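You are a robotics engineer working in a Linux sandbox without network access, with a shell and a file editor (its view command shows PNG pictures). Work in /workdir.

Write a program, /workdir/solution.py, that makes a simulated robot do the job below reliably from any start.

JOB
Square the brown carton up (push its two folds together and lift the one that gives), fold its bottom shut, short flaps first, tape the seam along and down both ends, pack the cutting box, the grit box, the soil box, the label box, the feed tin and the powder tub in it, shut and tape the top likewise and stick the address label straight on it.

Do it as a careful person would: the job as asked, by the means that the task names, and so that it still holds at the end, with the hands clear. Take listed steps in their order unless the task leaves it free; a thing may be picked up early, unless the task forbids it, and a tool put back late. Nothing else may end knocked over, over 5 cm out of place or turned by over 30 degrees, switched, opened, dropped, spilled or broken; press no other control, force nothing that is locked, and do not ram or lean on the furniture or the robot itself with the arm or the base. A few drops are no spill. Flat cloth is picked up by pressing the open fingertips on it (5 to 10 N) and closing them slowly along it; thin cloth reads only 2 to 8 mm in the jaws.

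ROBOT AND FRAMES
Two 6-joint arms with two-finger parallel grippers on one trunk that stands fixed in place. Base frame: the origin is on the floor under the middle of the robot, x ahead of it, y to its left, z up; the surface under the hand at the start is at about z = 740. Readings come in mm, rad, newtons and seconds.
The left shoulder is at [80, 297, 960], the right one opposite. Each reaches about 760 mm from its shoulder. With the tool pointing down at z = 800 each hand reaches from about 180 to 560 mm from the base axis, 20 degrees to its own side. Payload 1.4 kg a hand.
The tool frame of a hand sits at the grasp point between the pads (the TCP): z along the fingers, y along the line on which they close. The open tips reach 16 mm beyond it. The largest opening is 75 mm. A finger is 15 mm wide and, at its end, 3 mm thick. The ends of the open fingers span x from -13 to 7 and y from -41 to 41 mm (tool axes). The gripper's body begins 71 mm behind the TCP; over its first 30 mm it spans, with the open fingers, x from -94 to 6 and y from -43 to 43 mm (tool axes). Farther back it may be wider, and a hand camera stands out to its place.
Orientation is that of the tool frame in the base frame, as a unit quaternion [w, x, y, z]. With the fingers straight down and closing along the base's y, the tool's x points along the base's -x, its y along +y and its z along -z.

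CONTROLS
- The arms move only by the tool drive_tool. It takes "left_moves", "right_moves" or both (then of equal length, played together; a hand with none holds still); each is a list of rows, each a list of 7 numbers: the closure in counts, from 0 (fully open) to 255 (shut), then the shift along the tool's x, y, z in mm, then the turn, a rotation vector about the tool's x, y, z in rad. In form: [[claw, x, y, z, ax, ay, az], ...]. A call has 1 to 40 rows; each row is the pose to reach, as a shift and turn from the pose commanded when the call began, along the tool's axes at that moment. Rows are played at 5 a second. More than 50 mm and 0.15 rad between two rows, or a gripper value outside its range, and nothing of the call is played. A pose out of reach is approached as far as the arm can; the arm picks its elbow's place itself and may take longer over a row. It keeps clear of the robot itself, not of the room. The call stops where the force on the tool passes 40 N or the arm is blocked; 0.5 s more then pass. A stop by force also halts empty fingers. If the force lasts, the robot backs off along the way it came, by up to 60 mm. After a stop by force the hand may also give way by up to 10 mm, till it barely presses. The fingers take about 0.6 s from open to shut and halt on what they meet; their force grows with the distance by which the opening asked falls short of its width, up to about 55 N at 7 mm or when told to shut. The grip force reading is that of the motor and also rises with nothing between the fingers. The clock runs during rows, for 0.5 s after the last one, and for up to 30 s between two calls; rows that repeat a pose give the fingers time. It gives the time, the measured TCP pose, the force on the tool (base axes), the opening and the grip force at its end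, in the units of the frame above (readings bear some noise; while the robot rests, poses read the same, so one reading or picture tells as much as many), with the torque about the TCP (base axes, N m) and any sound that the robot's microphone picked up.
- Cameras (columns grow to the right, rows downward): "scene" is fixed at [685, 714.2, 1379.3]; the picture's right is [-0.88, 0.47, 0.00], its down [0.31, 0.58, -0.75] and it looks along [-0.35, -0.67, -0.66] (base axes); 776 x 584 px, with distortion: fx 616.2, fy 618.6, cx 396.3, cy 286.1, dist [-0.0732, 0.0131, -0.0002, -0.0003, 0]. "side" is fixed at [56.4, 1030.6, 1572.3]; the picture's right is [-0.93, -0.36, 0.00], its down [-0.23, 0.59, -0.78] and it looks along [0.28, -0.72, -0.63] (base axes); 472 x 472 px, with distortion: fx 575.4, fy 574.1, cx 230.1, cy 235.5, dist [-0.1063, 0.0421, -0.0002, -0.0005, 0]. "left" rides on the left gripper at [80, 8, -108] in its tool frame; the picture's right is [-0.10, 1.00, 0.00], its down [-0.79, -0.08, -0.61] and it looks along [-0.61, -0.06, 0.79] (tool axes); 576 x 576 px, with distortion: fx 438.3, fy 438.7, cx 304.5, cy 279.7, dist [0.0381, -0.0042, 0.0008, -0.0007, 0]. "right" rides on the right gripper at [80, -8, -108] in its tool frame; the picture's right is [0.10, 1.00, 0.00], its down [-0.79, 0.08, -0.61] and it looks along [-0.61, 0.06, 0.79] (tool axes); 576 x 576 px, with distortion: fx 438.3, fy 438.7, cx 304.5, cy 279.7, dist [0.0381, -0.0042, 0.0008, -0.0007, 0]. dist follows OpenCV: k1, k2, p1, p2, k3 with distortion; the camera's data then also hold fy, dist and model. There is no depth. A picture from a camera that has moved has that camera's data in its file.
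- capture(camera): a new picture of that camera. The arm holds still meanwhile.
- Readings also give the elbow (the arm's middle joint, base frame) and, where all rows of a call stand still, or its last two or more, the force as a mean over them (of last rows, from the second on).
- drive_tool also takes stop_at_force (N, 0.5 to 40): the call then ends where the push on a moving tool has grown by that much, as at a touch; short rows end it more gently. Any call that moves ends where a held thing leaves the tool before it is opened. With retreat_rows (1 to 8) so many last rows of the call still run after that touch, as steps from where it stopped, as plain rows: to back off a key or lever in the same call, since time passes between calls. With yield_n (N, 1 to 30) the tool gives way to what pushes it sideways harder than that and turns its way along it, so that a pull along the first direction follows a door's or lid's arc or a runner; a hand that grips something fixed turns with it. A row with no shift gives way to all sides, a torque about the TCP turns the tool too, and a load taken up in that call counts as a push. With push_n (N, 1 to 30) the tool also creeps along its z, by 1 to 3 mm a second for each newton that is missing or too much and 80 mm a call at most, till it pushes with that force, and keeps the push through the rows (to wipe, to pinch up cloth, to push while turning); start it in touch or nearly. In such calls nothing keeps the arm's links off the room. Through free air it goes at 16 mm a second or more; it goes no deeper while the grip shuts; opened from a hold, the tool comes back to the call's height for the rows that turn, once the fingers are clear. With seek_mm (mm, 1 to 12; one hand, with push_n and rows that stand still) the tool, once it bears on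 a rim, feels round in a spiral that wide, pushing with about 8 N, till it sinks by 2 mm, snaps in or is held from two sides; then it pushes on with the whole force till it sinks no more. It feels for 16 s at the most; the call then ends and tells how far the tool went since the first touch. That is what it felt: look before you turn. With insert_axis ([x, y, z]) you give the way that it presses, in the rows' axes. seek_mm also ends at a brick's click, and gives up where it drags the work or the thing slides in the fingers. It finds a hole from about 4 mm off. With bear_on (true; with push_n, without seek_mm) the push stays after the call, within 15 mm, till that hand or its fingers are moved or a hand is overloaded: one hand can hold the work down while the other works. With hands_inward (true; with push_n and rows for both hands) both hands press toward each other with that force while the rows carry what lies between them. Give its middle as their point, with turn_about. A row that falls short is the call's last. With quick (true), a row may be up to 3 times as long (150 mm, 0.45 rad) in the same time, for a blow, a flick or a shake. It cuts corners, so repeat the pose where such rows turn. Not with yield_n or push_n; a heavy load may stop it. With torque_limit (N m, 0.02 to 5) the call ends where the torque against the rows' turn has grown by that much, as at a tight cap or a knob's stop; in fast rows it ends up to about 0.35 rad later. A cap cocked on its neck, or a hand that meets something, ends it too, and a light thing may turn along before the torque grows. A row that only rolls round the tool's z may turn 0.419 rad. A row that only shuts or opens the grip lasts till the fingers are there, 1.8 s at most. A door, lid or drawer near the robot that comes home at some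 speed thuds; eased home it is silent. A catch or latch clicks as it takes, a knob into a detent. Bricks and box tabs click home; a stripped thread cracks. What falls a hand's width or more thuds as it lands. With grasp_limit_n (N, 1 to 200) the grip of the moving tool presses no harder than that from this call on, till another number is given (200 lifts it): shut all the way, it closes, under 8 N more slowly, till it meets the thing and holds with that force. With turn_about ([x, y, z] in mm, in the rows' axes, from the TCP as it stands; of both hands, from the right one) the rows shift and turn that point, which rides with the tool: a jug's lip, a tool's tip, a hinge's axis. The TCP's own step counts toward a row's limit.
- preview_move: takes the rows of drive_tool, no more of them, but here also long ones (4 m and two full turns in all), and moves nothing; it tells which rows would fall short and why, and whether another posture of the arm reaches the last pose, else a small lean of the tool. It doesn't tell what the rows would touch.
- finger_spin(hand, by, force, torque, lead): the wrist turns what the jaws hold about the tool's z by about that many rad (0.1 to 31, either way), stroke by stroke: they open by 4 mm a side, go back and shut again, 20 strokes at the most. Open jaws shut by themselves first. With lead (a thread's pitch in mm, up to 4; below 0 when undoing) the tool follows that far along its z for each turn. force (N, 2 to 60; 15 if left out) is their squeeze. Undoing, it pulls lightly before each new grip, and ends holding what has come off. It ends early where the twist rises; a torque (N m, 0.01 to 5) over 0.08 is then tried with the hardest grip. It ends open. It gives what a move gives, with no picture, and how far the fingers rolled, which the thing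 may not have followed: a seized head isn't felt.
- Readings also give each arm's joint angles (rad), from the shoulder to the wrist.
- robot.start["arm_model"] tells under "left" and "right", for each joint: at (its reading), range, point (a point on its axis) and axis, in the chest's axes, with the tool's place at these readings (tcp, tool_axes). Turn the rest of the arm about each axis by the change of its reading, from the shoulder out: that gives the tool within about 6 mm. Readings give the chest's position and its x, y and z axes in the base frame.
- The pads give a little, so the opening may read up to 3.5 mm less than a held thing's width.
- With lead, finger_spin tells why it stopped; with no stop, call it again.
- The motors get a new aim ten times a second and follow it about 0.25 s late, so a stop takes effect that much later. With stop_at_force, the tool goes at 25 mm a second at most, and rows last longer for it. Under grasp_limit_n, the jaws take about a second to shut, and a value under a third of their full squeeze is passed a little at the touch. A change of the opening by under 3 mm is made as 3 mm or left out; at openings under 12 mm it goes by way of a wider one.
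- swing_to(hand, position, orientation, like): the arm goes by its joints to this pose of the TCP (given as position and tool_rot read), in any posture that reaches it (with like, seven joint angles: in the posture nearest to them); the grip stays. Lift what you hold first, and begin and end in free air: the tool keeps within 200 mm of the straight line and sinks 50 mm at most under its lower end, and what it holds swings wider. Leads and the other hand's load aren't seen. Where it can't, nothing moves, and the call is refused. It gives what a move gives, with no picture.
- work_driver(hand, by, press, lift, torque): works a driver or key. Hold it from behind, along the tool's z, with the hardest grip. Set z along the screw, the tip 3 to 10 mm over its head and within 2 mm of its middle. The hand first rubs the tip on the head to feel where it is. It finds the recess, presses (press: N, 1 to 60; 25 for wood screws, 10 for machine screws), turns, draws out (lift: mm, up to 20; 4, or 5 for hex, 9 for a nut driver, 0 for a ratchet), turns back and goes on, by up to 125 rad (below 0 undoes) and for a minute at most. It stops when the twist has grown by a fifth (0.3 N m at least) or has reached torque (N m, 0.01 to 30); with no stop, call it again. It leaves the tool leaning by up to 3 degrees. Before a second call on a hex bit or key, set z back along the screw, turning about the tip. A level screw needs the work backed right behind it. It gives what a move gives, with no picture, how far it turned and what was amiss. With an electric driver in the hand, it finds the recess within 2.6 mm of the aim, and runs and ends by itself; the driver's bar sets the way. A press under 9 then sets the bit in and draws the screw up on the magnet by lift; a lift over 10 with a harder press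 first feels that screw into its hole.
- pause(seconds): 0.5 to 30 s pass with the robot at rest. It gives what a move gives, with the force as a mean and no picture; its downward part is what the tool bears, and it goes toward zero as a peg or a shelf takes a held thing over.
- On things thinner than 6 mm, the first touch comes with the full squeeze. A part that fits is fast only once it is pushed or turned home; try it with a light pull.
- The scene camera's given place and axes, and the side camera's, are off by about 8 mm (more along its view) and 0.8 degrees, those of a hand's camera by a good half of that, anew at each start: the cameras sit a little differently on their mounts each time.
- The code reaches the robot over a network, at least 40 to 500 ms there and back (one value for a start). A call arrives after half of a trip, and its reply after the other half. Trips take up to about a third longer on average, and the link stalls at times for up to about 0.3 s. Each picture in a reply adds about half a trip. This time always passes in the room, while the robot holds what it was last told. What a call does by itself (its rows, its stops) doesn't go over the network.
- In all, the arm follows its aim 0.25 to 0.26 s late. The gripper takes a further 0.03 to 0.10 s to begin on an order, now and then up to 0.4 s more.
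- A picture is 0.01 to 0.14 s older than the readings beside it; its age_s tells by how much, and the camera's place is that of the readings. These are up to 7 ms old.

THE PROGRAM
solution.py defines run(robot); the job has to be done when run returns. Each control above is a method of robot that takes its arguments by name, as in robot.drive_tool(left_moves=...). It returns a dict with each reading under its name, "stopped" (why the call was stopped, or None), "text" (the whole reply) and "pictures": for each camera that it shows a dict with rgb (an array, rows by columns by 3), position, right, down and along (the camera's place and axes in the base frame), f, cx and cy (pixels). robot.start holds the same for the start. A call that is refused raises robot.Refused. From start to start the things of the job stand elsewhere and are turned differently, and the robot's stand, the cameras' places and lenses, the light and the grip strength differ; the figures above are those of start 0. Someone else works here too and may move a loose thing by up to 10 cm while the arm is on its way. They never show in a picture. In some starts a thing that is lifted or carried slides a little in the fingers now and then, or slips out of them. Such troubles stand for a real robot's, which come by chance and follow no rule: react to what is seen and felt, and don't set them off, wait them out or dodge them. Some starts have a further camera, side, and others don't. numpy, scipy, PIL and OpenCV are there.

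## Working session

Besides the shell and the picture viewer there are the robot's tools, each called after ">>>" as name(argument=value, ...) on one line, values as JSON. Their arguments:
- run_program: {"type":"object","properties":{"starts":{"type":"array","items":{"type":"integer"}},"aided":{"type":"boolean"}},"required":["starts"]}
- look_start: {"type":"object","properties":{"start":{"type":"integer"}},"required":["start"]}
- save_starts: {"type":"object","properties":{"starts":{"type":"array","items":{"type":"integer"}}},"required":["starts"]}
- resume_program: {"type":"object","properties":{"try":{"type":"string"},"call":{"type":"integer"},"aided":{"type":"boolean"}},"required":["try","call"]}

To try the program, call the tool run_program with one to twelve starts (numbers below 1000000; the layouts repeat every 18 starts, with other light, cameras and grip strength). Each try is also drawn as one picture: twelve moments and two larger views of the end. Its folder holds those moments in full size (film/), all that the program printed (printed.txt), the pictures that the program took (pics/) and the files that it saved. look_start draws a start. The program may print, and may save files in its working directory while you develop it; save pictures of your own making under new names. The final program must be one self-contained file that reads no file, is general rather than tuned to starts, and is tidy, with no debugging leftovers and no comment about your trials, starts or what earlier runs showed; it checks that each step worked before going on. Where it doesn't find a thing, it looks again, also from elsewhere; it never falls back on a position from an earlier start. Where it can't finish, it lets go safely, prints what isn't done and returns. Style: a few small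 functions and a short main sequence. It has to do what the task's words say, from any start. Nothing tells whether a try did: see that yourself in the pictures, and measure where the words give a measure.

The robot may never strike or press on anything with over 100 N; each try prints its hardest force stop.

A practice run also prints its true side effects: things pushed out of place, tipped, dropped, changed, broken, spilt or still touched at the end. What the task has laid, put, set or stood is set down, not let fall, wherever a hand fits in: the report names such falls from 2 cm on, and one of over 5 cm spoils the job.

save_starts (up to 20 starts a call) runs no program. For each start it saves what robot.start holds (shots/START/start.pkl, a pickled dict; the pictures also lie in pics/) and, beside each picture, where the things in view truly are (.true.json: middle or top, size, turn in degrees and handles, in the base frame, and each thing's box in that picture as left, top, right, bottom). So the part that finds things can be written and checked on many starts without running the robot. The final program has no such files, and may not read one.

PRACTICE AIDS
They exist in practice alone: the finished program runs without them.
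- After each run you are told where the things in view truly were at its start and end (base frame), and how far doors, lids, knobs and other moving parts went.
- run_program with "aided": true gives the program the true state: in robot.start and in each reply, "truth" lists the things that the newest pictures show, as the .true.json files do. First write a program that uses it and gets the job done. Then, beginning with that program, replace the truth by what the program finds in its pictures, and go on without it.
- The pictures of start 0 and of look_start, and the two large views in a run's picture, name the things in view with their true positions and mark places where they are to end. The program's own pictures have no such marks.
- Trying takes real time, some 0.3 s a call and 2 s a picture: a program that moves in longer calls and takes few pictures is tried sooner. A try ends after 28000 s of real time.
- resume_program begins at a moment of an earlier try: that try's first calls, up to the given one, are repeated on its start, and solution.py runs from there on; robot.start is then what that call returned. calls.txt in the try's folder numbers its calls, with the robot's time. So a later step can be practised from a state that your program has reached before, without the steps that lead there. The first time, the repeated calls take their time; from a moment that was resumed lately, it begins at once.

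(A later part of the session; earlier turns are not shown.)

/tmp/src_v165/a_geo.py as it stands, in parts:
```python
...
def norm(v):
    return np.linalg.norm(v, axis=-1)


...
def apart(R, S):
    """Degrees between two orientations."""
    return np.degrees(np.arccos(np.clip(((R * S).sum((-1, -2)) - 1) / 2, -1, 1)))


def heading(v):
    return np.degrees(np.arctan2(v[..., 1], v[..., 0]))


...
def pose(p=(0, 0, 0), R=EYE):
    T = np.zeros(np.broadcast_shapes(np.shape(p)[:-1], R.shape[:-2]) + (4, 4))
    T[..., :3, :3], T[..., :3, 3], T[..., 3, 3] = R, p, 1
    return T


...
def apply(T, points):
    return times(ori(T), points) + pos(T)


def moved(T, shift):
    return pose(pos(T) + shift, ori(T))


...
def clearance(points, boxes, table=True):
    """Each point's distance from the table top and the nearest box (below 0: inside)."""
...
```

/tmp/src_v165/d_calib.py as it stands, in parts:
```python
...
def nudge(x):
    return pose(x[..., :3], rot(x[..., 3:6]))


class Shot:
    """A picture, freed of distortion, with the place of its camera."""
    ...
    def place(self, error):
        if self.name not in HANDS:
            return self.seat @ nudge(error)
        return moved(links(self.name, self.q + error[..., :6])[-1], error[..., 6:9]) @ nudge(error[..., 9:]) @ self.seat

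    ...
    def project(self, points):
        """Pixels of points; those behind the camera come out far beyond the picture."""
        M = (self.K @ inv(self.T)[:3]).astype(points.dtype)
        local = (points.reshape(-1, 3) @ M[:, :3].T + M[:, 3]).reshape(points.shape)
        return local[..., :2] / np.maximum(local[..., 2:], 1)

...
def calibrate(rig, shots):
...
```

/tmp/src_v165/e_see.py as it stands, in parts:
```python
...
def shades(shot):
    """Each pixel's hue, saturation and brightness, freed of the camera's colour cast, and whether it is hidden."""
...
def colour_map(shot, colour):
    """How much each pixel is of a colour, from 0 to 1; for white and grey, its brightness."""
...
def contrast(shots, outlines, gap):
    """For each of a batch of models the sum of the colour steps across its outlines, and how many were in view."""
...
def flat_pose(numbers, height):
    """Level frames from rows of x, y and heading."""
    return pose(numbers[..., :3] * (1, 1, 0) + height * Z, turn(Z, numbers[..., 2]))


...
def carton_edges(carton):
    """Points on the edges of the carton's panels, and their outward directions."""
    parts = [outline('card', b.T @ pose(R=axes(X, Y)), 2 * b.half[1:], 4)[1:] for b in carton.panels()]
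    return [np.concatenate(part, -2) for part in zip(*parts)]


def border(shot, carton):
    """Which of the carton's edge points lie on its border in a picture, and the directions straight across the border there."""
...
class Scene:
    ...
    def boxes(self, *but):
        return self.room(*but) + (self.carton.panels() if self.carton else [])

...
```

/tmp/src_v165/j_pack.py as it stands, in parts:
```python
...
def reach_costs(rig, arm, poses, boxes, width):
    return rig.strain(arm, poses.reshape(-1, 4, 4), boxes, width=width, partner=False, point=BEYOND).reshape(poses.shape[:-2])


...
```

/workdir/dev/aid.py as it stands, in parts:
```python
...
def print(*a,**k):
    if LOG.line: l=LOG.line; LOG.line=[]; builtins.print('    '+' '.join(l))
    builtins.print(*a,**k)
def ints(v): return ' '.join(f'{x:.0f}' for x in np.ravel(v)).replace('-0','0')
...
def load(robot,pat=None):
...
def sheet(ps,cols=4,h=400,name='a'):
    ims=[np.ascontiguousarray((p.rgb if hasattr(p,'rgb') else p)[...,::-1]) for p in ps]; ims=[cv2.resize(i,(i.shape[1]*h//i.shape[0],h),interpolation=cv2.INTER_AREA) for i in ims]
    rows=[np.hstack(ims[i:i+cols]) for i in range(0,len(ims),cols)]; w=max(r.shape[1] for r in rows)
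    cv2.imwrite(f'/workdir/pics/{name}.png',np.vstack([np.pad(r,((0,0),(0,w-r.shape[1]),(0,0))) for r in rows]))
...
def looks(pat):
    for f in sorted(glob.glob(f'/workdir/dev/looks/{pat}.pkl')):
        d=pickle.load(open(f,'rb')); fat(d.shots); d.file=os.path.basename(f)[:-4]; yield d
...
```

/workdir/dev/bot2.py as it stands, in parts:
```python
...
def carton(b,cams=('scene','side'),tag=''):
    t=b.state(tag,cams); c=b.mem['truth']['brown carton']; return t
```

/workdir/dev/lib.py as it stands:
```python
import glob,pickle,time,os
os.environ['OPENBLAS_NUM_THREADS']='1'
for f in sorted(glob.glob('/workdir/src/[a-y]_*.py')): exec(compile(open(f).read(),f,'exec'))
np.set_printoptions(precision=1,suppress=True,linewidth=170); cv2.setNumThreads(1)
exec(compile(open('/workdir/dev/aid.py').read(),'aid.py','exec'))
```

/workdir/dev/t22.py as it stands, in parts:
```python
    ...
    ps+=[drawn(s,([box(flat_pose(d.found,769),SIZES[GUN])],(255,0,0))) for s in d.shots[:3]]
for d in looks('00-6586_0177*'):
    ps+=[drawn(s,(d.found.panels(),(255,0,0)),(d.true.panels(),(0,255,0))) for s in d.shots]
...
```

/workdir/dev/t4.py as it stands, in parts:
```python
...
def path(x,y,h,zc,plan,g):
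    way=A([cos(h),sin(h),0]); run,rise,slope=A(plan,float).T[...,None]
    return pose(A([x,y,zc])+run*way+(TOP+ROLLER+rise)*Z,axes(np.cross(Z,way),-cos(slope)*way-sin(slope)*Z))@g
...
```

View /workdir/pics/a.png

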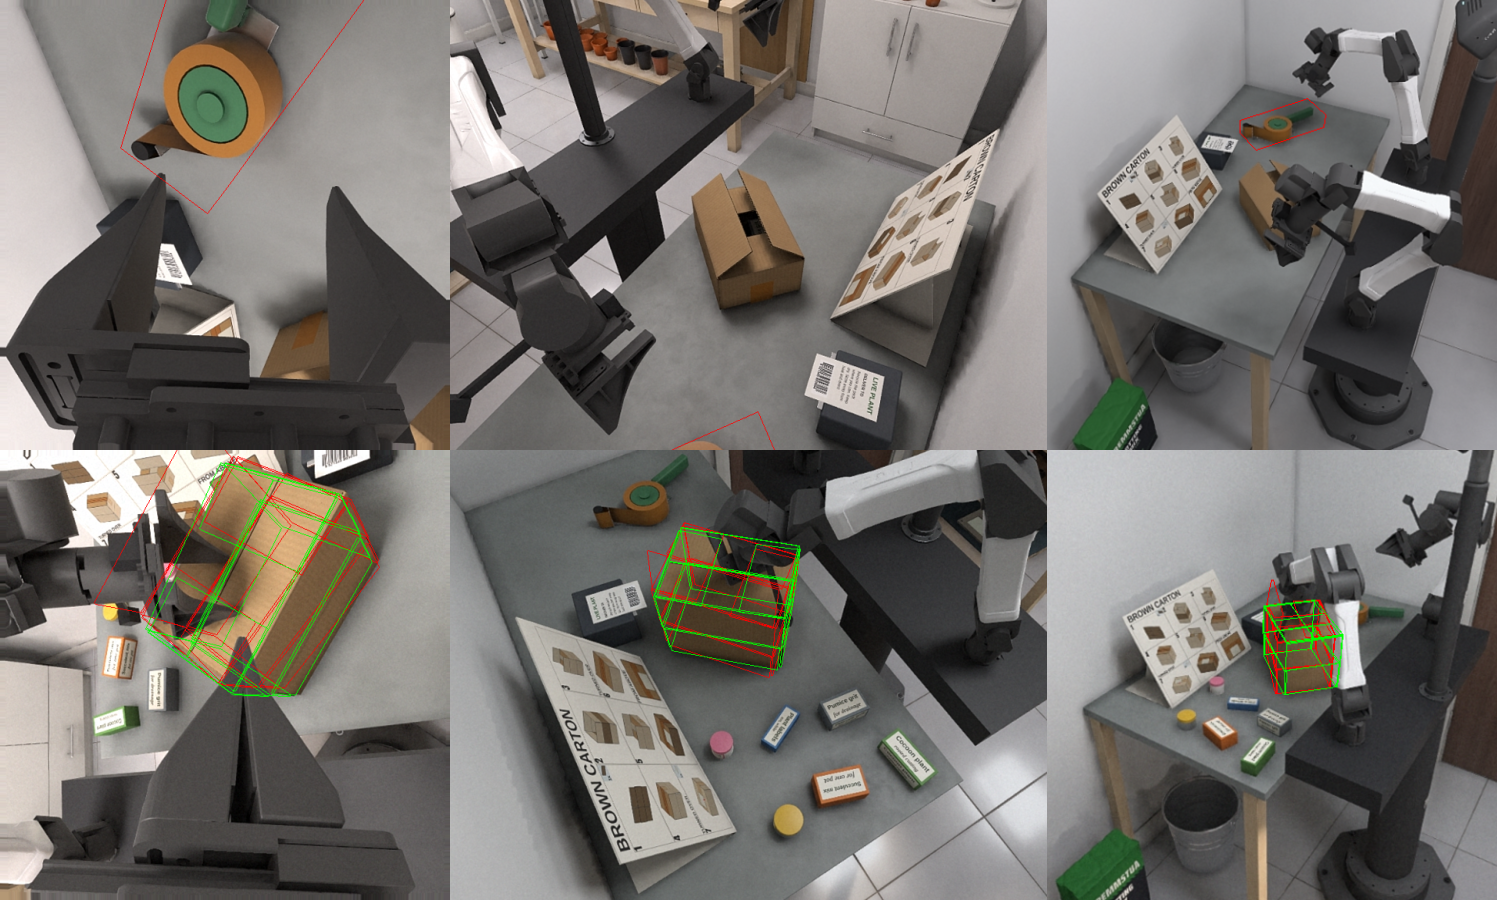

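```bash
cd /workdir/dev; f=$(grep -l '00-6586' /tmp/logs165/log_*); head -8 $f | cut -c1-600; cat > t21.py <<'E'
from lib import *
rig,scene,i=load(None,'05-7702_8_*')
d=list(looks('05-7702_0549*'))[0]; print(ints(d.found),'handy',ints(pos(scene.handy)),heading(scene.handy[:3,0]),'wall',scene.fixtures[1].T[1,3]+200, 'feeder',ints(pos(scene.things[FEEDER].T)))
T=flat_pose(d.found,769); scene.things[GUN].T=T; room=scene.boxes(GUN)
poses = moved(T @ SHIFTING_GRIPS, A([0, 55])[:, None, None] * Z)
print(ints(pos(poses[0,0])),ints(reach_costs(rig, rig.right, poses, room + [box(T @ pose((40, 7, 0)), (100, 100, 44))], 60)))
print((clearance(apply(T, GUN_BALLS[:, :3]), room, table=False) - GUN_BALLS[:, 3]).min())
for d in looks('00-6586_0[12]*carton'):
    r=[]
    for c in (d.true,d.found):
        for s in d.shots:
            free,across,skin=border(s,c); t,n=contrast([s],[('card',(carton_edges(c)[0][free]+skin)[None],across)],4); r.append(f'{s.name[:2]} {t[0]:.0f}/{n[0]}')
        r.append('|')
    print(d.file,' '.join(r))
ps=[]
for d in looks('00-6586_0177*'):
    for s in d.shots:
        m=colour_map(s,'card'); im=np.uint8(np.repeat(m[...,None],3,2)*255); im[shades(s)[3]]=(0,0,90)
        free,across,skin=border(s,d.true)
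        for p in s.project(carton_edges(d.true)[0][free]+skin): cv2.circle(im,tuple(np.int32(p)),2,(255,0,0),-1)
        ps.append(im)
sheet(ps,3,500)
E
python3 t21.py
```

```text
  c55 at 429 -58 h90 k2 | guess 1 -57 0 r0 | seen 0 0 0 r0 k0 q90/26
    [align scene 2 -1 2 0 -1 4 51] [align side -1 1 1 2 2 2 28] [board -7 -8 0 66]
=== 00-6586 cams ['scene', 'side'] y473 worst 1 near 230
0 make_room @56
    gun:3(100 -40 0) [tape gu 58 e6 4 2 q20/1] [tape gu 72 e0 2 1 q18/3]
1 square_up @73
    c79 c88 [ahead 2 2] [ahead 34 -3] [ahead 62 7] [ahead 88 1] [ahead 100 -1]
  c117 at 383 -150 h89 k89 f[0 0 0 0 0 0 0 0] | guess 5 12 0 r1 | seen 0 -1 0 r1 k-0 q61/4
592 -515 54 handy 560 -460 769 44.9999999999333 wall -691.3589825608976 feeder 735 -245 778
569 -577 767 109 137 104 124 103 114 105 108 110 105 117 105 128 107 143 113 161 121 185 134 213 151 116 133 113 123 114 117 117 114 122 113 130 115 141 119 154 125 171 135 192 148 217 165
34.61956787109375
00-6586_0117_carton le 33/44 ri 14/38 sc 55/70 si 27/50 | le 34/44 ri 19/37 sc 51/71 si 27/49 |
00-6586_0140_carton le 20/47 ri 11/41 sc 54/63 si 22/37 | le 36/47 ri 31/42 sc 48/64 si 23/45 |
00-6586_0161_carton le 29/71 ri 1/40 sc 51/61 si 33/54 | le 54/68 ri 8/41 sc 53/65 si 31/52 |
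00-6586_0177_carton ri 8/44 sc 44/61 si 14/42 | ri 26/46 sc 32/61 si 14/36 |
00-6586_0186_carton le 39/46 ri 4/46 sc 52/59 si 29/46 | le 46/49 ri 3/46 sc 50/62 si 35/53 |
00-6586_0203_carton ri 5/43 sc 43/61 si 11/41 | ri 25/48 sc 33/63 si 19/48 |
00-6586_0249_carton le 39/48 ri 36/51 sc 57/64 si 15/40 | le 50/54 ri 38/55 sc 56/65 si 21/43 |
00-6586_0266_carton le 26/58 ri 3/43 sc 47/58 si 24/43 | le 50/61 ri 5/47 sc 46/61 si 24/47 |
00-6586_0283_carton ri 3/43 sc 36/60 si 10/39 | ri 22/46 sc 32/62 si 15/45 |
```

View /workdir/pics/a.png

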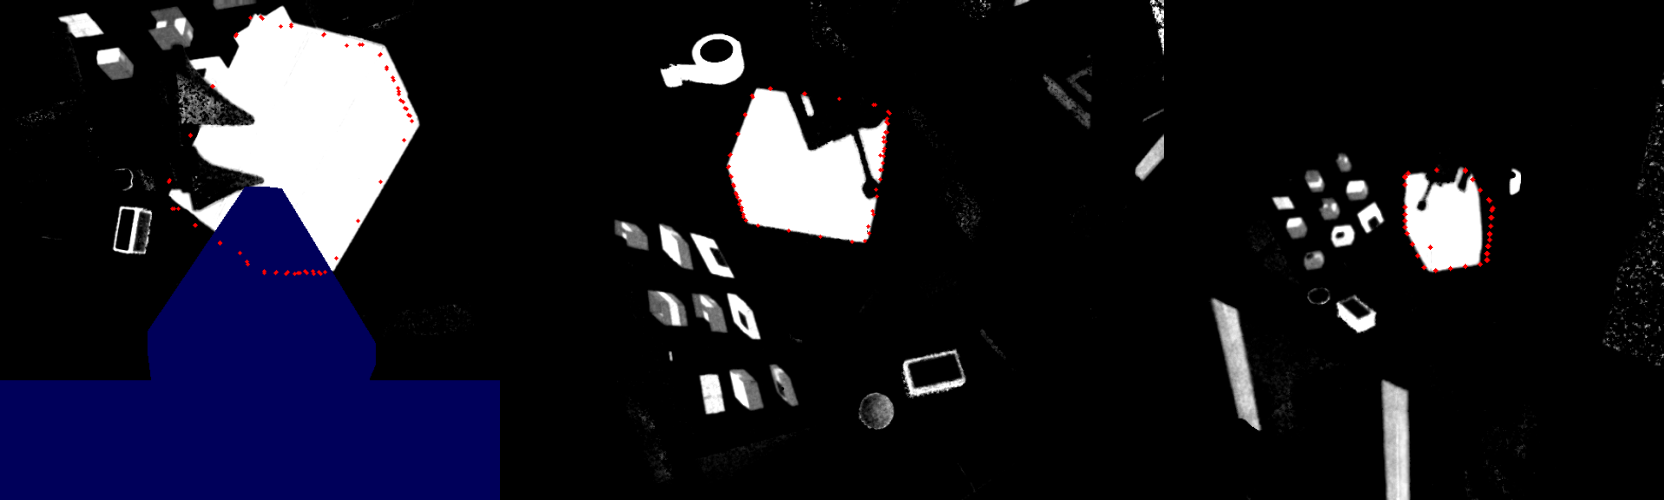

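```bash
cd /workdir/dev; sed -n '1,/^def rest_pose/p' ../src/d_calib.py; cat > t21.py <<'E'
from lib import *
import sys
def offs(s,c):
    free,across,skin=border(s,c); P=carton_edges(c)[0][free]+skin
    def model(n):
        back=s.T@inv(nudge(n))@inv(s.T); return [('card',apply(back[:,None],P),across)]
    n,q=fit([s],model,np.zeros(6),(0,0,0,.04,.04,0),np.r_[3,3,4,A([1,1,3])/500],(10,6,4,3,2))
    return n[3:5]*norm(pos(s.T)-pos(c.T))
tags=sorted({os.path.basename(f).split('_')[0] for f in glob.glob('looks/*carton.pkl') if time.time()-os.path.getmtime(f)<7500})
for t in tags:
    r={}
    for d in list(looks(t+'_0[123]*carton'))[:14:2]:
        for s in d.shots[:4]: r.setdefault(s.name,[]).append(offs(s,d.true))
    print(t,' | '.join(f'{k[:2]} {ints(np.median(v,0))} ±{np.median(norm(v-np.median(v,0))):.0f}' for k,v in r.items()))
E
time python3 t21.py
```

```text
# ---------------------------------------------------------------- cameras, and what they tell about the arms' errors

def nudge(x):
    return pose(x[..., :3], rot(x[..., 3:6]))


class Shot:
    """A picture, freed of distortion, with the place of its camera."""

    def __init__(self, rig, name, picture):
        self.name, self.error = name, rig.errors[name]
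        self.K = A([[picture['f'], 0, picture['cx']], [0, picture.get('fy', picture['f']), picture['cy']], [0, 0, 1]])
        maps = cv2.initUndistortRectifyMap(self.K, A(picture.get('dist', [0] * 5), float), None, self.K, picture['rgb'].shape[1::-1], cv2.CV_32F)
        self.rgb = cv2.remap(picture['rgb'], *maps, cv2.INTER_CUBIC, borderMode=cv2.BORDER_REPLICATE)
        self.seat = pose(picture['position'], np.column_stack([picture[k] for k in ('right', 'down', 'along')]))
        if name in HANDS:
            arm = getattr(rig, name)
            self.q, self.seat, self.opening = arm.bent, inv(arm.read) @ self.seat, arm.opening
            arm.seat = self.seat
        self.T = self.place(self.error)

    def place(self, error):
        if self.name not in HANDS:
            return self.seat @ nudge(error)
        return moved(links(self.name, self.q + error[..., :6])[-1], error[..., 6:9]) @ nudge(error[..., 9:]) @ self.seat

    def rays(self, pixels):
        return np.c_[pixels, np.ones(len(pixels))] @ inv(self.K).T

    def project(self, points):
        """Pixels of points; those behind the camera come out far beyond the picture."""
        M = (self.K @ inv(self.T)[:3]).astype(points.dtype)
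        local = (points.reshape(-1, 3) @ M[:, :3].T + M[:, 3]).reshape(points.shape)
        return local[..., :2] / np.maximum(local[..., 2:], 1)

    def clear(self):
        """Where the picture is not covered by the camera's own hand."""
        mask = np.full(self.rgb.shape[:2], 255, np.uint8)
        if self.name in HANDS:
            mask[450:] = 0
            for side in (-1, 1):
                finger = A([(x, side * (self.opening / 2 + y), z) for z, back, thick in FINGER for x in (back, 6) for y in (0, thick)])
                cv2.fillConvexPoly(mask, cv2.convexHull(self.project(apply(self.T @ inv(self.seat), finger)).astype(np.int32)), 0)
        return ndimage.minimum_filter(mask, 25)


def find_features(shots):
    sift = cv2.SIFT_create(1500, contrastThreshold=.02)
    for s in shots:
        points, looks = sift.detectAndCompute(cv2.cvtColor(s.rgb, cv2.COLOR_RGB2GRAY), s.clear())
        s.spots, s.looks = s.rays(A([p.pt for p in points]) - .25), np.sqrt(looks / looks.sum(1, keepdims=True))


def cross_rays(origins, ways, groups):
    """For each group of rays the point nearest to them all."""
    across = EYE - unit(ways)[:, :, None] * unit(ways)[:, None]
    left, right = np.zeros((groups.max() + 1, 3, 3)), np.zeros((groups.max() + 1, 3))
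    np.add.at(left, groups, across)
    np.add.at(right, groups, times(across, origins))
    return times(inv(left + 1e-7 * EYE), right)


def look_alikes(s, t):
    gaps = np.sqrt(np.maximum(2 - 2 * s.looks @ t.looks.T, 0))
    best, two = gaps.argmin(1), np.partition(gaps, 1, axis=1)
    mine = np.flatnonzero((gaps.argmin(0)[best] == np.arange(len(best))) & (two[:, 0] < np.minimum(.8 * two[:, 1], .5)))
    return mine, best[mine]


def tracks(shots, matches, tolerance):
    """Features seen in three or more shots, as arrays of shot, feature and ray."""
    firsts, pairs = np.cumsum([0] + [len(s.spots) for s in shots]), []
    for (i, j), (a, b) in matches.items():
        if len(a) < 8:
            continue
        s, t = shots[i], shots[j]
        ways = np.vstack([s.spots[a] @ ori(s.T).T, t.spots[b] @ ori(t.T).T])
        origins, groups = np.repeat([pos(s.T), pos(t.T)], len(a), 0), np.tile(np.arange(len(a)), 2)
        points = cross_rays(origins, ways, groups)
        good = (angle(points[groups] - origins, ways).reshape(2, -1).max(0) < tolerance)
        good &= (points[:, 2] > 600) & (points[:, 0] > 150) & (np.abs(points).max(1) < 1300)
        a, b = a[good], b[good]
        if tolerance > 1:
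            agreed = cv2.findEssentialMat(s.spots[a, :2], t.spots[b, :2], EYE, cv2.RANSAC, .999, .002)[1] if len(a) > 14 else None
            if agreed is None or agreed.sum() < 15:
                continue
            a, b = a[agreed[:, 0] > 0], b[agreed[:, 0] > 0]
        pairs.append(np.c_[firsts[i] + a, firsts[j] + b])
    if not pairs:
        raise Failed('the cameras find nothing to go by')
    pairs = np.vstack(pairs)
    graph = sparse.coo_matrix((np.ones(len(pairs)), pairs.T), shape=(firsts[-1],) * 2)
    group, shot = sparse.csgraph.connected_components(graph, directed=False)[1], np.repeat(np.arange(len(shots)), np.diff(firsts))
    sizes = np.bincount(group)
    good = ((sizes >= 3) & (np.bincount(np.unique(np.c_[group, shot], axis=0)[:, 0]) == sizes))[group]
    return shot[good], np.unique(group[good], return_inverse=True)[1], np.vstack([s.spots for s in shots])[good]


ARM_DOUBT = np.r_[np.radians([1.5, 1.5, 1.5, 3, 3, 3]), [7] * 3, [3.5] * 3, [.007] * 3]
DOUBT = np.r_[ARM_DOUBT, ARM_DOUBT, np.tile([10] * 3 + [.014] * 3, 2)]
SLOTS = {'left': slice(0, 15), 'right': slice(15, 30), 'scene': slice(30, 36), 'side': slice(36, 42)}


LEVELS = TABLE + A([0, 12, 24, 38, 40, 75])     # the table, the flat carton, the boxes' tops, the label
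LEVEL_DOUBT = A([1.5, 3, 1.2, 1.2, 1.2, 1.5])


def levels_of(points):
    """For each feature the known level surface that it lies on, and how sure that is."""
    tilts = A(list(itertools.product(np.arange(-.036, .037, .004), np.arange(-.018, .019, .003), np.arange(-18, 19))))
    heights = np.c_[points[:, :2] - (450, 100), np.ones(len(points))]
    near = np.exp(-((np.arange(700, 860)[:, None] + .5 - LEVELS) / (LEVEL_DOUBT + .8)) ** 2 / 2) / (LEVEL_DOUBT + .8)
    crowd = spatial.KDTree(points).query_ball_point(points, 30, return_length=True)
    level, fits, weights = near.argmax(1), near.max(1), crowd ** -.5

    def bins(tilt):
        return np.clip(points[:, 2] + heights @ tilt - 700, 0, 159).astype(int)
    best = bins(tilts[(A([fits[bins(t)] @ weights for t in tilts]) * np.exp(-norm(tilts / (.09, .04, 45)) ** 2)).argmax()])
    return LEVELS[level[best]], (fits[best] > .15) / LEVEL_DOUBT[level[best]] ** 2 * weights


def adjust(shots, errors, seen, scales, level=False):
    """Bundle adjustment of the arms' and cameras' errors, with some slack for each shot."""
    shot, spot, rays = seen
    count, places = len(shots), A([s.T for s in shots])
    points = cross_rays(pos(places)[shot], times(ori(places)[shot], rays), spot)
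    stiff = np.r_[DOUBT, np.concatenate([np.repeat([.8, .002] if s.name in HANDS else [.05, 1e-4], 3) for s in shots])] ** -2.
    chain = np.hstack([np.zeros((6 * count, 42)), np.eye(6 * count)])
    heights, sure = levels_of(points) if level else (0, 0)
    for scale in scales:
        slack = []
        for i, s in enumerate(shots):
            due, near = s.place(s.error), s.place(s.error + 1e-4 * np.eye(len(s.error)))
            chain[6 * i:6 * i + 6, SLOTS[s.name]] = np.c_[pos(near) - pos(due), rotvec(ori(near) @ ori(due).T)].T / 1e-4
            slack += [pos(places[i]) - pos(due), rotvec(ori(places[i]) @ ori(due).T)]
        back, arms = ori(places)[shot].swapaxes(1, 2), points[spot] - pos(places)[shot]
        local = times(back, arms)
        depth = np.maximum(local[:, 2:], 20)
        miss = 440 * (rays - local / depth)[:, :2]
        by_point = 440 / depth[..., None] * (back[:, :2] - (local / depth)[:, :2, None] * back[:, 2:])
        by_shot = np.concatenate([-by_point, by_point @ skew(arms)], 2)
        weight = (1 / (1 + (miss ** 2).sum(1) / scale ** 2) / max(.7, scale / 3) ** 2)[:, None, None]
        shot_side, point_side = by_shot.swapaxes(1, 2) * weight, by_point.swapaxes(1, 2) * weight
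        U, u, V, v = np.zeros((count, 6, 6)), np.zeros((count, 6)), np.zeros((len(points), 3, 3)), np.zeros(points.shape)
        for total, index, part in ((U, shot, shot_side @ by_shot), (u, shot, times(shot_side, miss)),
                                   (V, spot, point_side @ by_point), (v, spot, times(point_side, miss))):
            np.add.at(total, index, part)
        V[:, 2, 2] += sure
        v[:, 2] += sure * (heights - points[:, 2])
        V, W = inv(V + 1e-4 * EYE), np.zeros((count, len(points), 6, 3))
        W[shot, spot] = shot_side @ by_point
        WV, W = (M.swapaxes(1, 2).reshape(6 * count, -1) for M in (W @ V, W))
        step = np.linalg.solve(chain.T @ (sparse.block_diag(U).toarray() - WV @ W.T) @ chain + np.diag(stiff),
                               chain.T @ (u.ravel() - WV @ v.ravel()) - stiff * np.concatenate([errors, *slack]))
        errors += step[:42]
        shifts = (chain @ step).reshape(-1, 6)
        points += times(V, v - (W.T @ shifts.ravel()).reshape(-1, 3))
        places = pose(pos(places) + shifts[:, :3], rot(shifts[:, 3:]) @ ori(places))
    for s, T in zip(shots, places):
        s.T = T
    sound = norm(miss) < 1
    return points[(np.bincount(spot[sound], minlength=len(points)) >= 3) & (V[:, 2, 2] < 2)]


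def calibrate(rig, shots):
    find_features(shots)
    matches = {(i, j): look_alikes(shots[i], shots[j]) for i, j in itertools.combinations(range(len(shots)), 2)}
    adjust(shots, rig.error, tracks(shots, matches, 5), (30, 15, 8, 4, 2, 1, 1))
    seen = tracks(shots, matches, .2)
    adjust(shots, rig.error, seen, (4, 2, 1, .7))
    return adjust(shots, rig.error, seen, (4, 2, 1, .7, .7), level=True)


SURVEY = {'left': ((6, 23, 97, 75, -13, -91), (22, 34, 98, 74, -58, -88), (24, -2, 149, 24, -59, -93),
                   (-17, -24, 123, 72, 18, -103), (-56, 16, 105, 31, 1, -69), (-39, 48, 53, 75, 20, 36),
                   (-15, 16, 92, 70, -17, 80), (29, -18, 114, 69, -12, 79), (-23, -21, 156, -3, 28, 92),
                   (-41, 6, 137, 14, 57, 106), (-63, -3, 133, 56, 57, 101), (-52, 31, 103, 64, 53, 66)),
          'right': ((52, -22, 134, 38, -3, 85), (0, -9, 147, 3, 34, 82), (-29, 14, 134, 39, 68, 83),
                    (-22, 26, 86, 73, 1, 79), (33, 14, 118, 65, -50, -74), (64, 3, 134, 14, -46, -72),
                    (59, 15, 122, -5, -25, -106), (47, 43, 78, 65, -62, -56), (41, 28, 68, 66, 15, -91),
                    (49, 41, 44, 75, -16, -51), (21, 32, 88, 60, 47, 36), (43, 27, 78, 64, -20, 86))}


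def rest_pose(arm):
00-6586 le 2 2 ±1 | ri -2 -7 ±2 | sc 0 0 ±1 | si 0 1 ±1
01-6499 le 0 1 ±1 | ri -1 1 ±2 | sc 0 0 ±1 | si 0 0 ±2
02--3814 le 0 0 ±2 | ri -1 0 ±2 | sc 0 1 ±1 | si -1 -2 ±0
03-5962 le 0 2 ±3 | ri -1 0 ±2 | sc 1 0 ±1 | si 1 1 ±1
04-8200 le 1 1 ±4 | ri 1 1 ±2 | sc 1 -1 ±1 | si -2 -1 ±1
05-7702 le 1 0 ±2 | ri -1 1 ±2 | sc 0 -1 ±2 | si 0 2 ±1
08-5974 le -1 1 ±1 | ri 0 -1 ±1 | sc 1 -1 ±0 | si 1 0 ±0
11-5220 le -1 0 ±2 | ri -1 0 ±1 | sc 0 -2 ±1 | si 0 2 ±1
12-5624 le -1 -1 ±1 | ri 2 -2 ±1 | sc 0 -1 ±0 | si 0 -1 ±1
14-5372 le 3 1 ±2 | ri -1 0 ±2 | sc 1 0 ±1 | si 0 -1 ±1
15-449 le -1 0 ±4 | ri 0 0 ±1 | sc 1 2 ±1 | si 0 -1 ±1
16-2361 le 0 1 ±2 | ri -1 0 ±1 | sc -1 -2 ±1 | si 1 -1 ±1
17-5110 le 4 2 ±2 | ri 0 -11 ±2 | sc 1 1 ±0 | si 0 2 ±1
real	0m26.243s
user	0m25.964s
sys	0m0.200s
```

```bash
cd /workdir/dev; ls set | head -40 | tr '\n' ' '; ls ../runs/165_start54/pics | head -64 | grep png | tr '\n' ' '; cat ../runs/165_start54/pics/005_right.json 2>/dev/null | head -50 | tr -d ' \n'; cat $(ls ../runs/165_start54/pics/*right.json | sed -n 3p) | tr -d ' \n'; cat > t21.py <<'E'
from lib import *
for t in ('00-6586','17-5110','01-6499','03-5962','05-7702','12-5624'):
    rig,scene,i=load(None,t+'_0_*')
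    print(t,*[f'{a.hand} q {ints(np.degrees(a.error[:6])*10)} foot {ints(a.error[6:9])} seat {ints(a.error[9:12])} {ints(a.error[12:]*1000)} |' for a in rig.arms])
    print('    ',[ints(np.degrees(s.q)) for d in list(looks(t+'_0[12]*carton'))[1:3] for s in d.shots if s.name=='right'])
E
python3 t21.py
```

```text
00_6850.pkl 00_7086.pkl 01_1839.pkl 02_5470.pkl 03_6606.pkl 04_6170.pkl 05_2009.pkl 06_6201.pkl 07_6950.pkl 08_4921.pkl 09_3896.pkl 10_5550.pkl 11_1175.pkl 12_7615.pkl 13_1442.pkl 14_2067.pkl 15_4856.pkl 16_2026.pkl 17_5839.pkl 000_left.png 000_right.png 000_scene.png 000_side.png 006_right.png 008_right.png 011_right.png 013_right.png 016_right.png 018_right.png 021_right.png 023_right.png 026_right.png 028_right.png 031_right.png 033_right.png 037_left.png 040_left.png 042_left.png 045_left.png 047_left.png 050_left.png 052_left.png 055_left.png 057_left.png 060_left.png 062_left.png 064_left.png 067_scene.png 068_side.png 072_right.png 086_right.png {"position":[263.1,-168.0,1020.9],"right":[0.6696,0.1937,0.717],"down":[0.0916,-0.9796,0.1791],"along":[0.7371,-0.0542,-0.6737],"f":438.3,"cx":304.5,"cy":279.7,"fy":438.7,"dist":[0.0381,-0.0042,0.0008,-0.0007,0],"model":"radial","age_s":0.051}00-6586 left q 6 3 -1 5 -9 15 foot 6 3 5 seat 4 -1 -2 -3 5 1 | right q 7 1 1 -43 -7 28 foot -12 1 9 seat 0 0 6 5 1 1 |
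     ['45 -35 102 77 -14 -100', '69 -43 114 75 -37 -99']
17-5110 left q -1 -2 7 -39 -12 -20 foot -15 2 7 seat 1 0 3 -4 6 -1 | right q -5 0 2 37 17 -9 foot 9 -4 1 seat 3 4 2 2 2 -1 |
     ['90 -47 116 77 -49 -93', '85 -51 117 77 -46 -97']
01-6499 left q 3 -6 3 13 -11 -13 foot 5 1 1 seat -3 -6 -1 7 -8 1 | right q -4 -2 2 6 17 5 foot 1 -4 4 seat 7 -1 -7 1 9 0 |
     ['64 -45 129 76 -32 -49', '15 -46 110 79 1 -108']
03-5962 left q 7 -3 2 3 -7 28 foot 4 0 4 seat 1 1 -3 -1 6 1 | right q -2 -5 -3 -23 24 10 foot -6 -2 2 seat 2 1 4 3 8 0 |
     ['59 -44 129 75 -31 -55', '12 -42 109 80 2 -111']
05-7702 left q 6 2 5 36 -15 -1 foot 7 1 4 seat -1 4 1 -1 6 -1 | right q 3 2 9 -10 9 -4 foot -7 -1 10 seat 4 -6 -6 1 -4 1 |
     ['38 -36 123 68 -18 -59', '49 -45 116 75 -27 -80']
12-5624 left q 2 0 2 1 -8 -15 foot -4 1 5 seat -7 2 6 1 4 -1 | right q 1 -2 5 11 0 10 foot 1 -2 4 seat 0 2 2 6 4 0 |
     ['79 -40 111 75 -42 -87', '71 -42 113 72 -38 -95']
```

```bash
cd /workdir/dev; cat > recal.py <<'E'
from lib import *
import json,lib
def rebuild(run,tag,extra=()):
    rig,scene,i=load(None,tag+'_0_*'); old=rig.error.copy(); rig.error[:]=0; seats={a.hand:a.seat for a in rig.arms}; shots=[]
    fs=sorted(glob.glob(f'/workdir/runs/{run}/pics/*.json'),key=lambda f:int(os.path.basename(f).split('_')[0])); fs=[f for f in fs if '.true' not in f and not os.path.basename(f).startswith('000')]
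    n=24+len(rig.fixed); hands=[f for f in fs[n:] if f[:-5].endswith(('left','right'))]
    for f in fs[:n]+[hands[k] for k in extra]:
        name=os.path.basename(f)[:-5].split('_')[1]; p=json.load(open(f)); p['rgb']=cv2.imread(f[:-4]+'png')[...,::-1].copy()
        if name in HANDS:
            R=np.column_stack([p[k] for k in ('right','down','along')]); u,_,v=np.linalg.svd(R); R=u@v; p['right'],p['down'],p['along']=R.T
            a=getattr(rig,name); a.read=pose(p['position'],R)@inv(seats[name]); a.opening=75; a.force=0*Z; a.weight=0
        shots.append(Shot(rig,name,p))
    return rig,shots,old
def report(rig,shots):
    for a in rig.arms: print('   ',f'{a.hand} q {ints(np.degrees(a.error[:6])*10)} foot {ints(a.error[6:9])} seat {ints(a.error[9:12])} {ints(a.error[12:]*1000)}')
    print('    slack',' '.join(f'{s.name[0]}{norm(pos(s.T)-pos(s.place(s.error))):.0f}/{17.45*apart(ori(s.T),ori(s.place(s.error))):.0f}' for s in shots))
E
cat > t21.py <<'E'
from recal import *
for run,tag in (('165_start54','00-6586'),('159_start53','17-5110'),('165_start57','03-5962')):
    for extra in ((),range(0,14)):
        rig,shots,old=rebuild(run,tag,extra); calibrate(rig,shots); print(tag,len(shots)); report(rig,shots)
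    print('   ',[ints(np.degrees(s.q[:4])) for s in shots[26:] if s.name=='right'])
E
time python3 t21.py
```

```text
00-6586 26
    left q 6 3 0 5 -9 15 foot 6 3 5 seat 4 -1 -2 -3 5 1
    right q 7 1 1 -42 -7 28 foot -12 1 9 seat 0 0 6 5 2 1
    slack r0/0 r0/0 r2/0 r0/0 r0/0 r1/0 r1/0 r2/0 r1/0 r1/0 r0/0 r1/0 l1/8 l1/8 l1/9 l1/9 l0/8 l1/8 l0/8 l0/9 l1/8 l1/9 l1/8 l1/9 s0/3 s0/8
00-6586 40
    left q 6 3 -1 6 -9 14 foot 6 4 5 seat 4 -1 -2 -3 5 1
    right q 9 11 0 -49 -7 30 foot -12 -2 16 seat 1 -1 7 7 -2 1
    slack r1/0 r1/0 r1/0 r0/0 r0/0 r2/0 r2/0 r1/0 r2/0 r1/0 r1/0 r1/0 l1/8 l0/8 l1/9 l0/9 l1/8 l1/8 l0/8 l0/9 l1/8 l1/9 l1/8 l2/9 s0/3 s0/8 r1/0 r1/0 l0/8 r1/0 l0/8 r1/0 l0/8 r3/16 l1/8 r1/0 l1/8 r2/6 r1/0 l0/8
    ['-43 17 130 16', '-44 17 87 74', '-17 0 112 75', '50 -43 131 69', '34 -51 119 80', '45 -35 102 77', '70 -43 114 75', '70 -42 114 73']
17-5110 26
    left q -2 -2 7 -40 -12 -20 foot -15 2 7 seat 1 0 3 -4 6 -1
    right q -5 0 2 37 17 -8 foot 9 -4 1 seat 3 4 2 2 2 -1
    slack r1/0 r0/0 r0/0 r0/0 r0/0 r1/0 r1/0 r0/0 r0/0 r1/0 r1/0 r1/0 l1/12 l1/12 l1/12 l0/13 l1/12 l1/13 l0/12 l1/12 l0/12 l1/12 l0/12 l1/13 s0/0 s0/10
17-5110 40
    left q -2 -7 7 -40 -12 -20 foot -12 3 6 seat 1 1 2 -3 7 -1
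    right q -4 10 -2 28 14 -9 foot 8 -7 10 seat 3 5 5 8 5 -1
    slack r1/0 r1/0 r1/0 r0/0 r0/0 r2/0 r2/0 r0/0 r1/0 r2/0 r2/0 r1/0 l1/12 l1/13 l1/13 l1/13 l1/13 l1/13 l1/12 l1/13 l0/12 l1/13 l1/13 l1/13 s0/0 s0/10 r0/0 r0/0 l1/12 r0/0 l0/12 r2/0 l0/12 r1/0 l0/12 r1/0 l0/12 r2/4 r1/0 r0/0
    ['-6 11 131 27', '-55 -3 108 65', '21 0 93 73', '54 -43 128 66', '66 -53 120 78', '90 -47 116 78', '86 -51 117 78', '85 -51 118 75', '-59 15 130 29']
03-5962 26
    left q 7 -3 2 3 -7 27 foot 5 1 3 seat 1 1 -3 -1 6 1
    right q -2 -5 -3 -22 24 10 foot -6 -2 2 seat 2 1 4 3 7 0
    slack r1/0 r0/0 r0/0 r0/0 r0/0 r1/0 r1/0 r1/0 r1/0 r1/0 r1/0 r0/0 l2/11 l1/12 l1/12 l1/11 l1/12 l1/11 l0/11 l1/12 l0/11 l1/12 l1/11 l1/12 s0/0 s0/0
03-5962 40
    left q 7 -4 2 4 -7 27 foot 4 1 3 seat 2 1 -3 -2 6 1
    right q -2 -3 -5 -23 24 9 foot -7 -2 3 seat 2 2 4 6 7 0
    slack r1/0 r1/0 r1/0 r0/0 r0/0 r1/0 r1/0 r1/0 r1/0 r1/0 r1/0 r0/0 l2/11 l1/12 l1/12 l1/11 l1/12 l1/11 l0/11 l1/12 l1/11 l1/12 l1/12 l1/12 s0/0 s0/0 r0/0 r0/0 l1/11 r0/0 r0/0 r1/0 l0/11 r0/0 l0/11 r1/0 l0/11 r1/0 l1/11 r1/0
    ['-18 26 110 32', '-23 19 85 69', '9 -29 119 76', '-19 27 109 33', '-30 29 71 74', '21 -36 122 74', '60 -43 128 75', '12 -43 109 80', '75 -40 113 76']
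real	0m35.820s
user	0m34.587s
sys	0m1.013s
```

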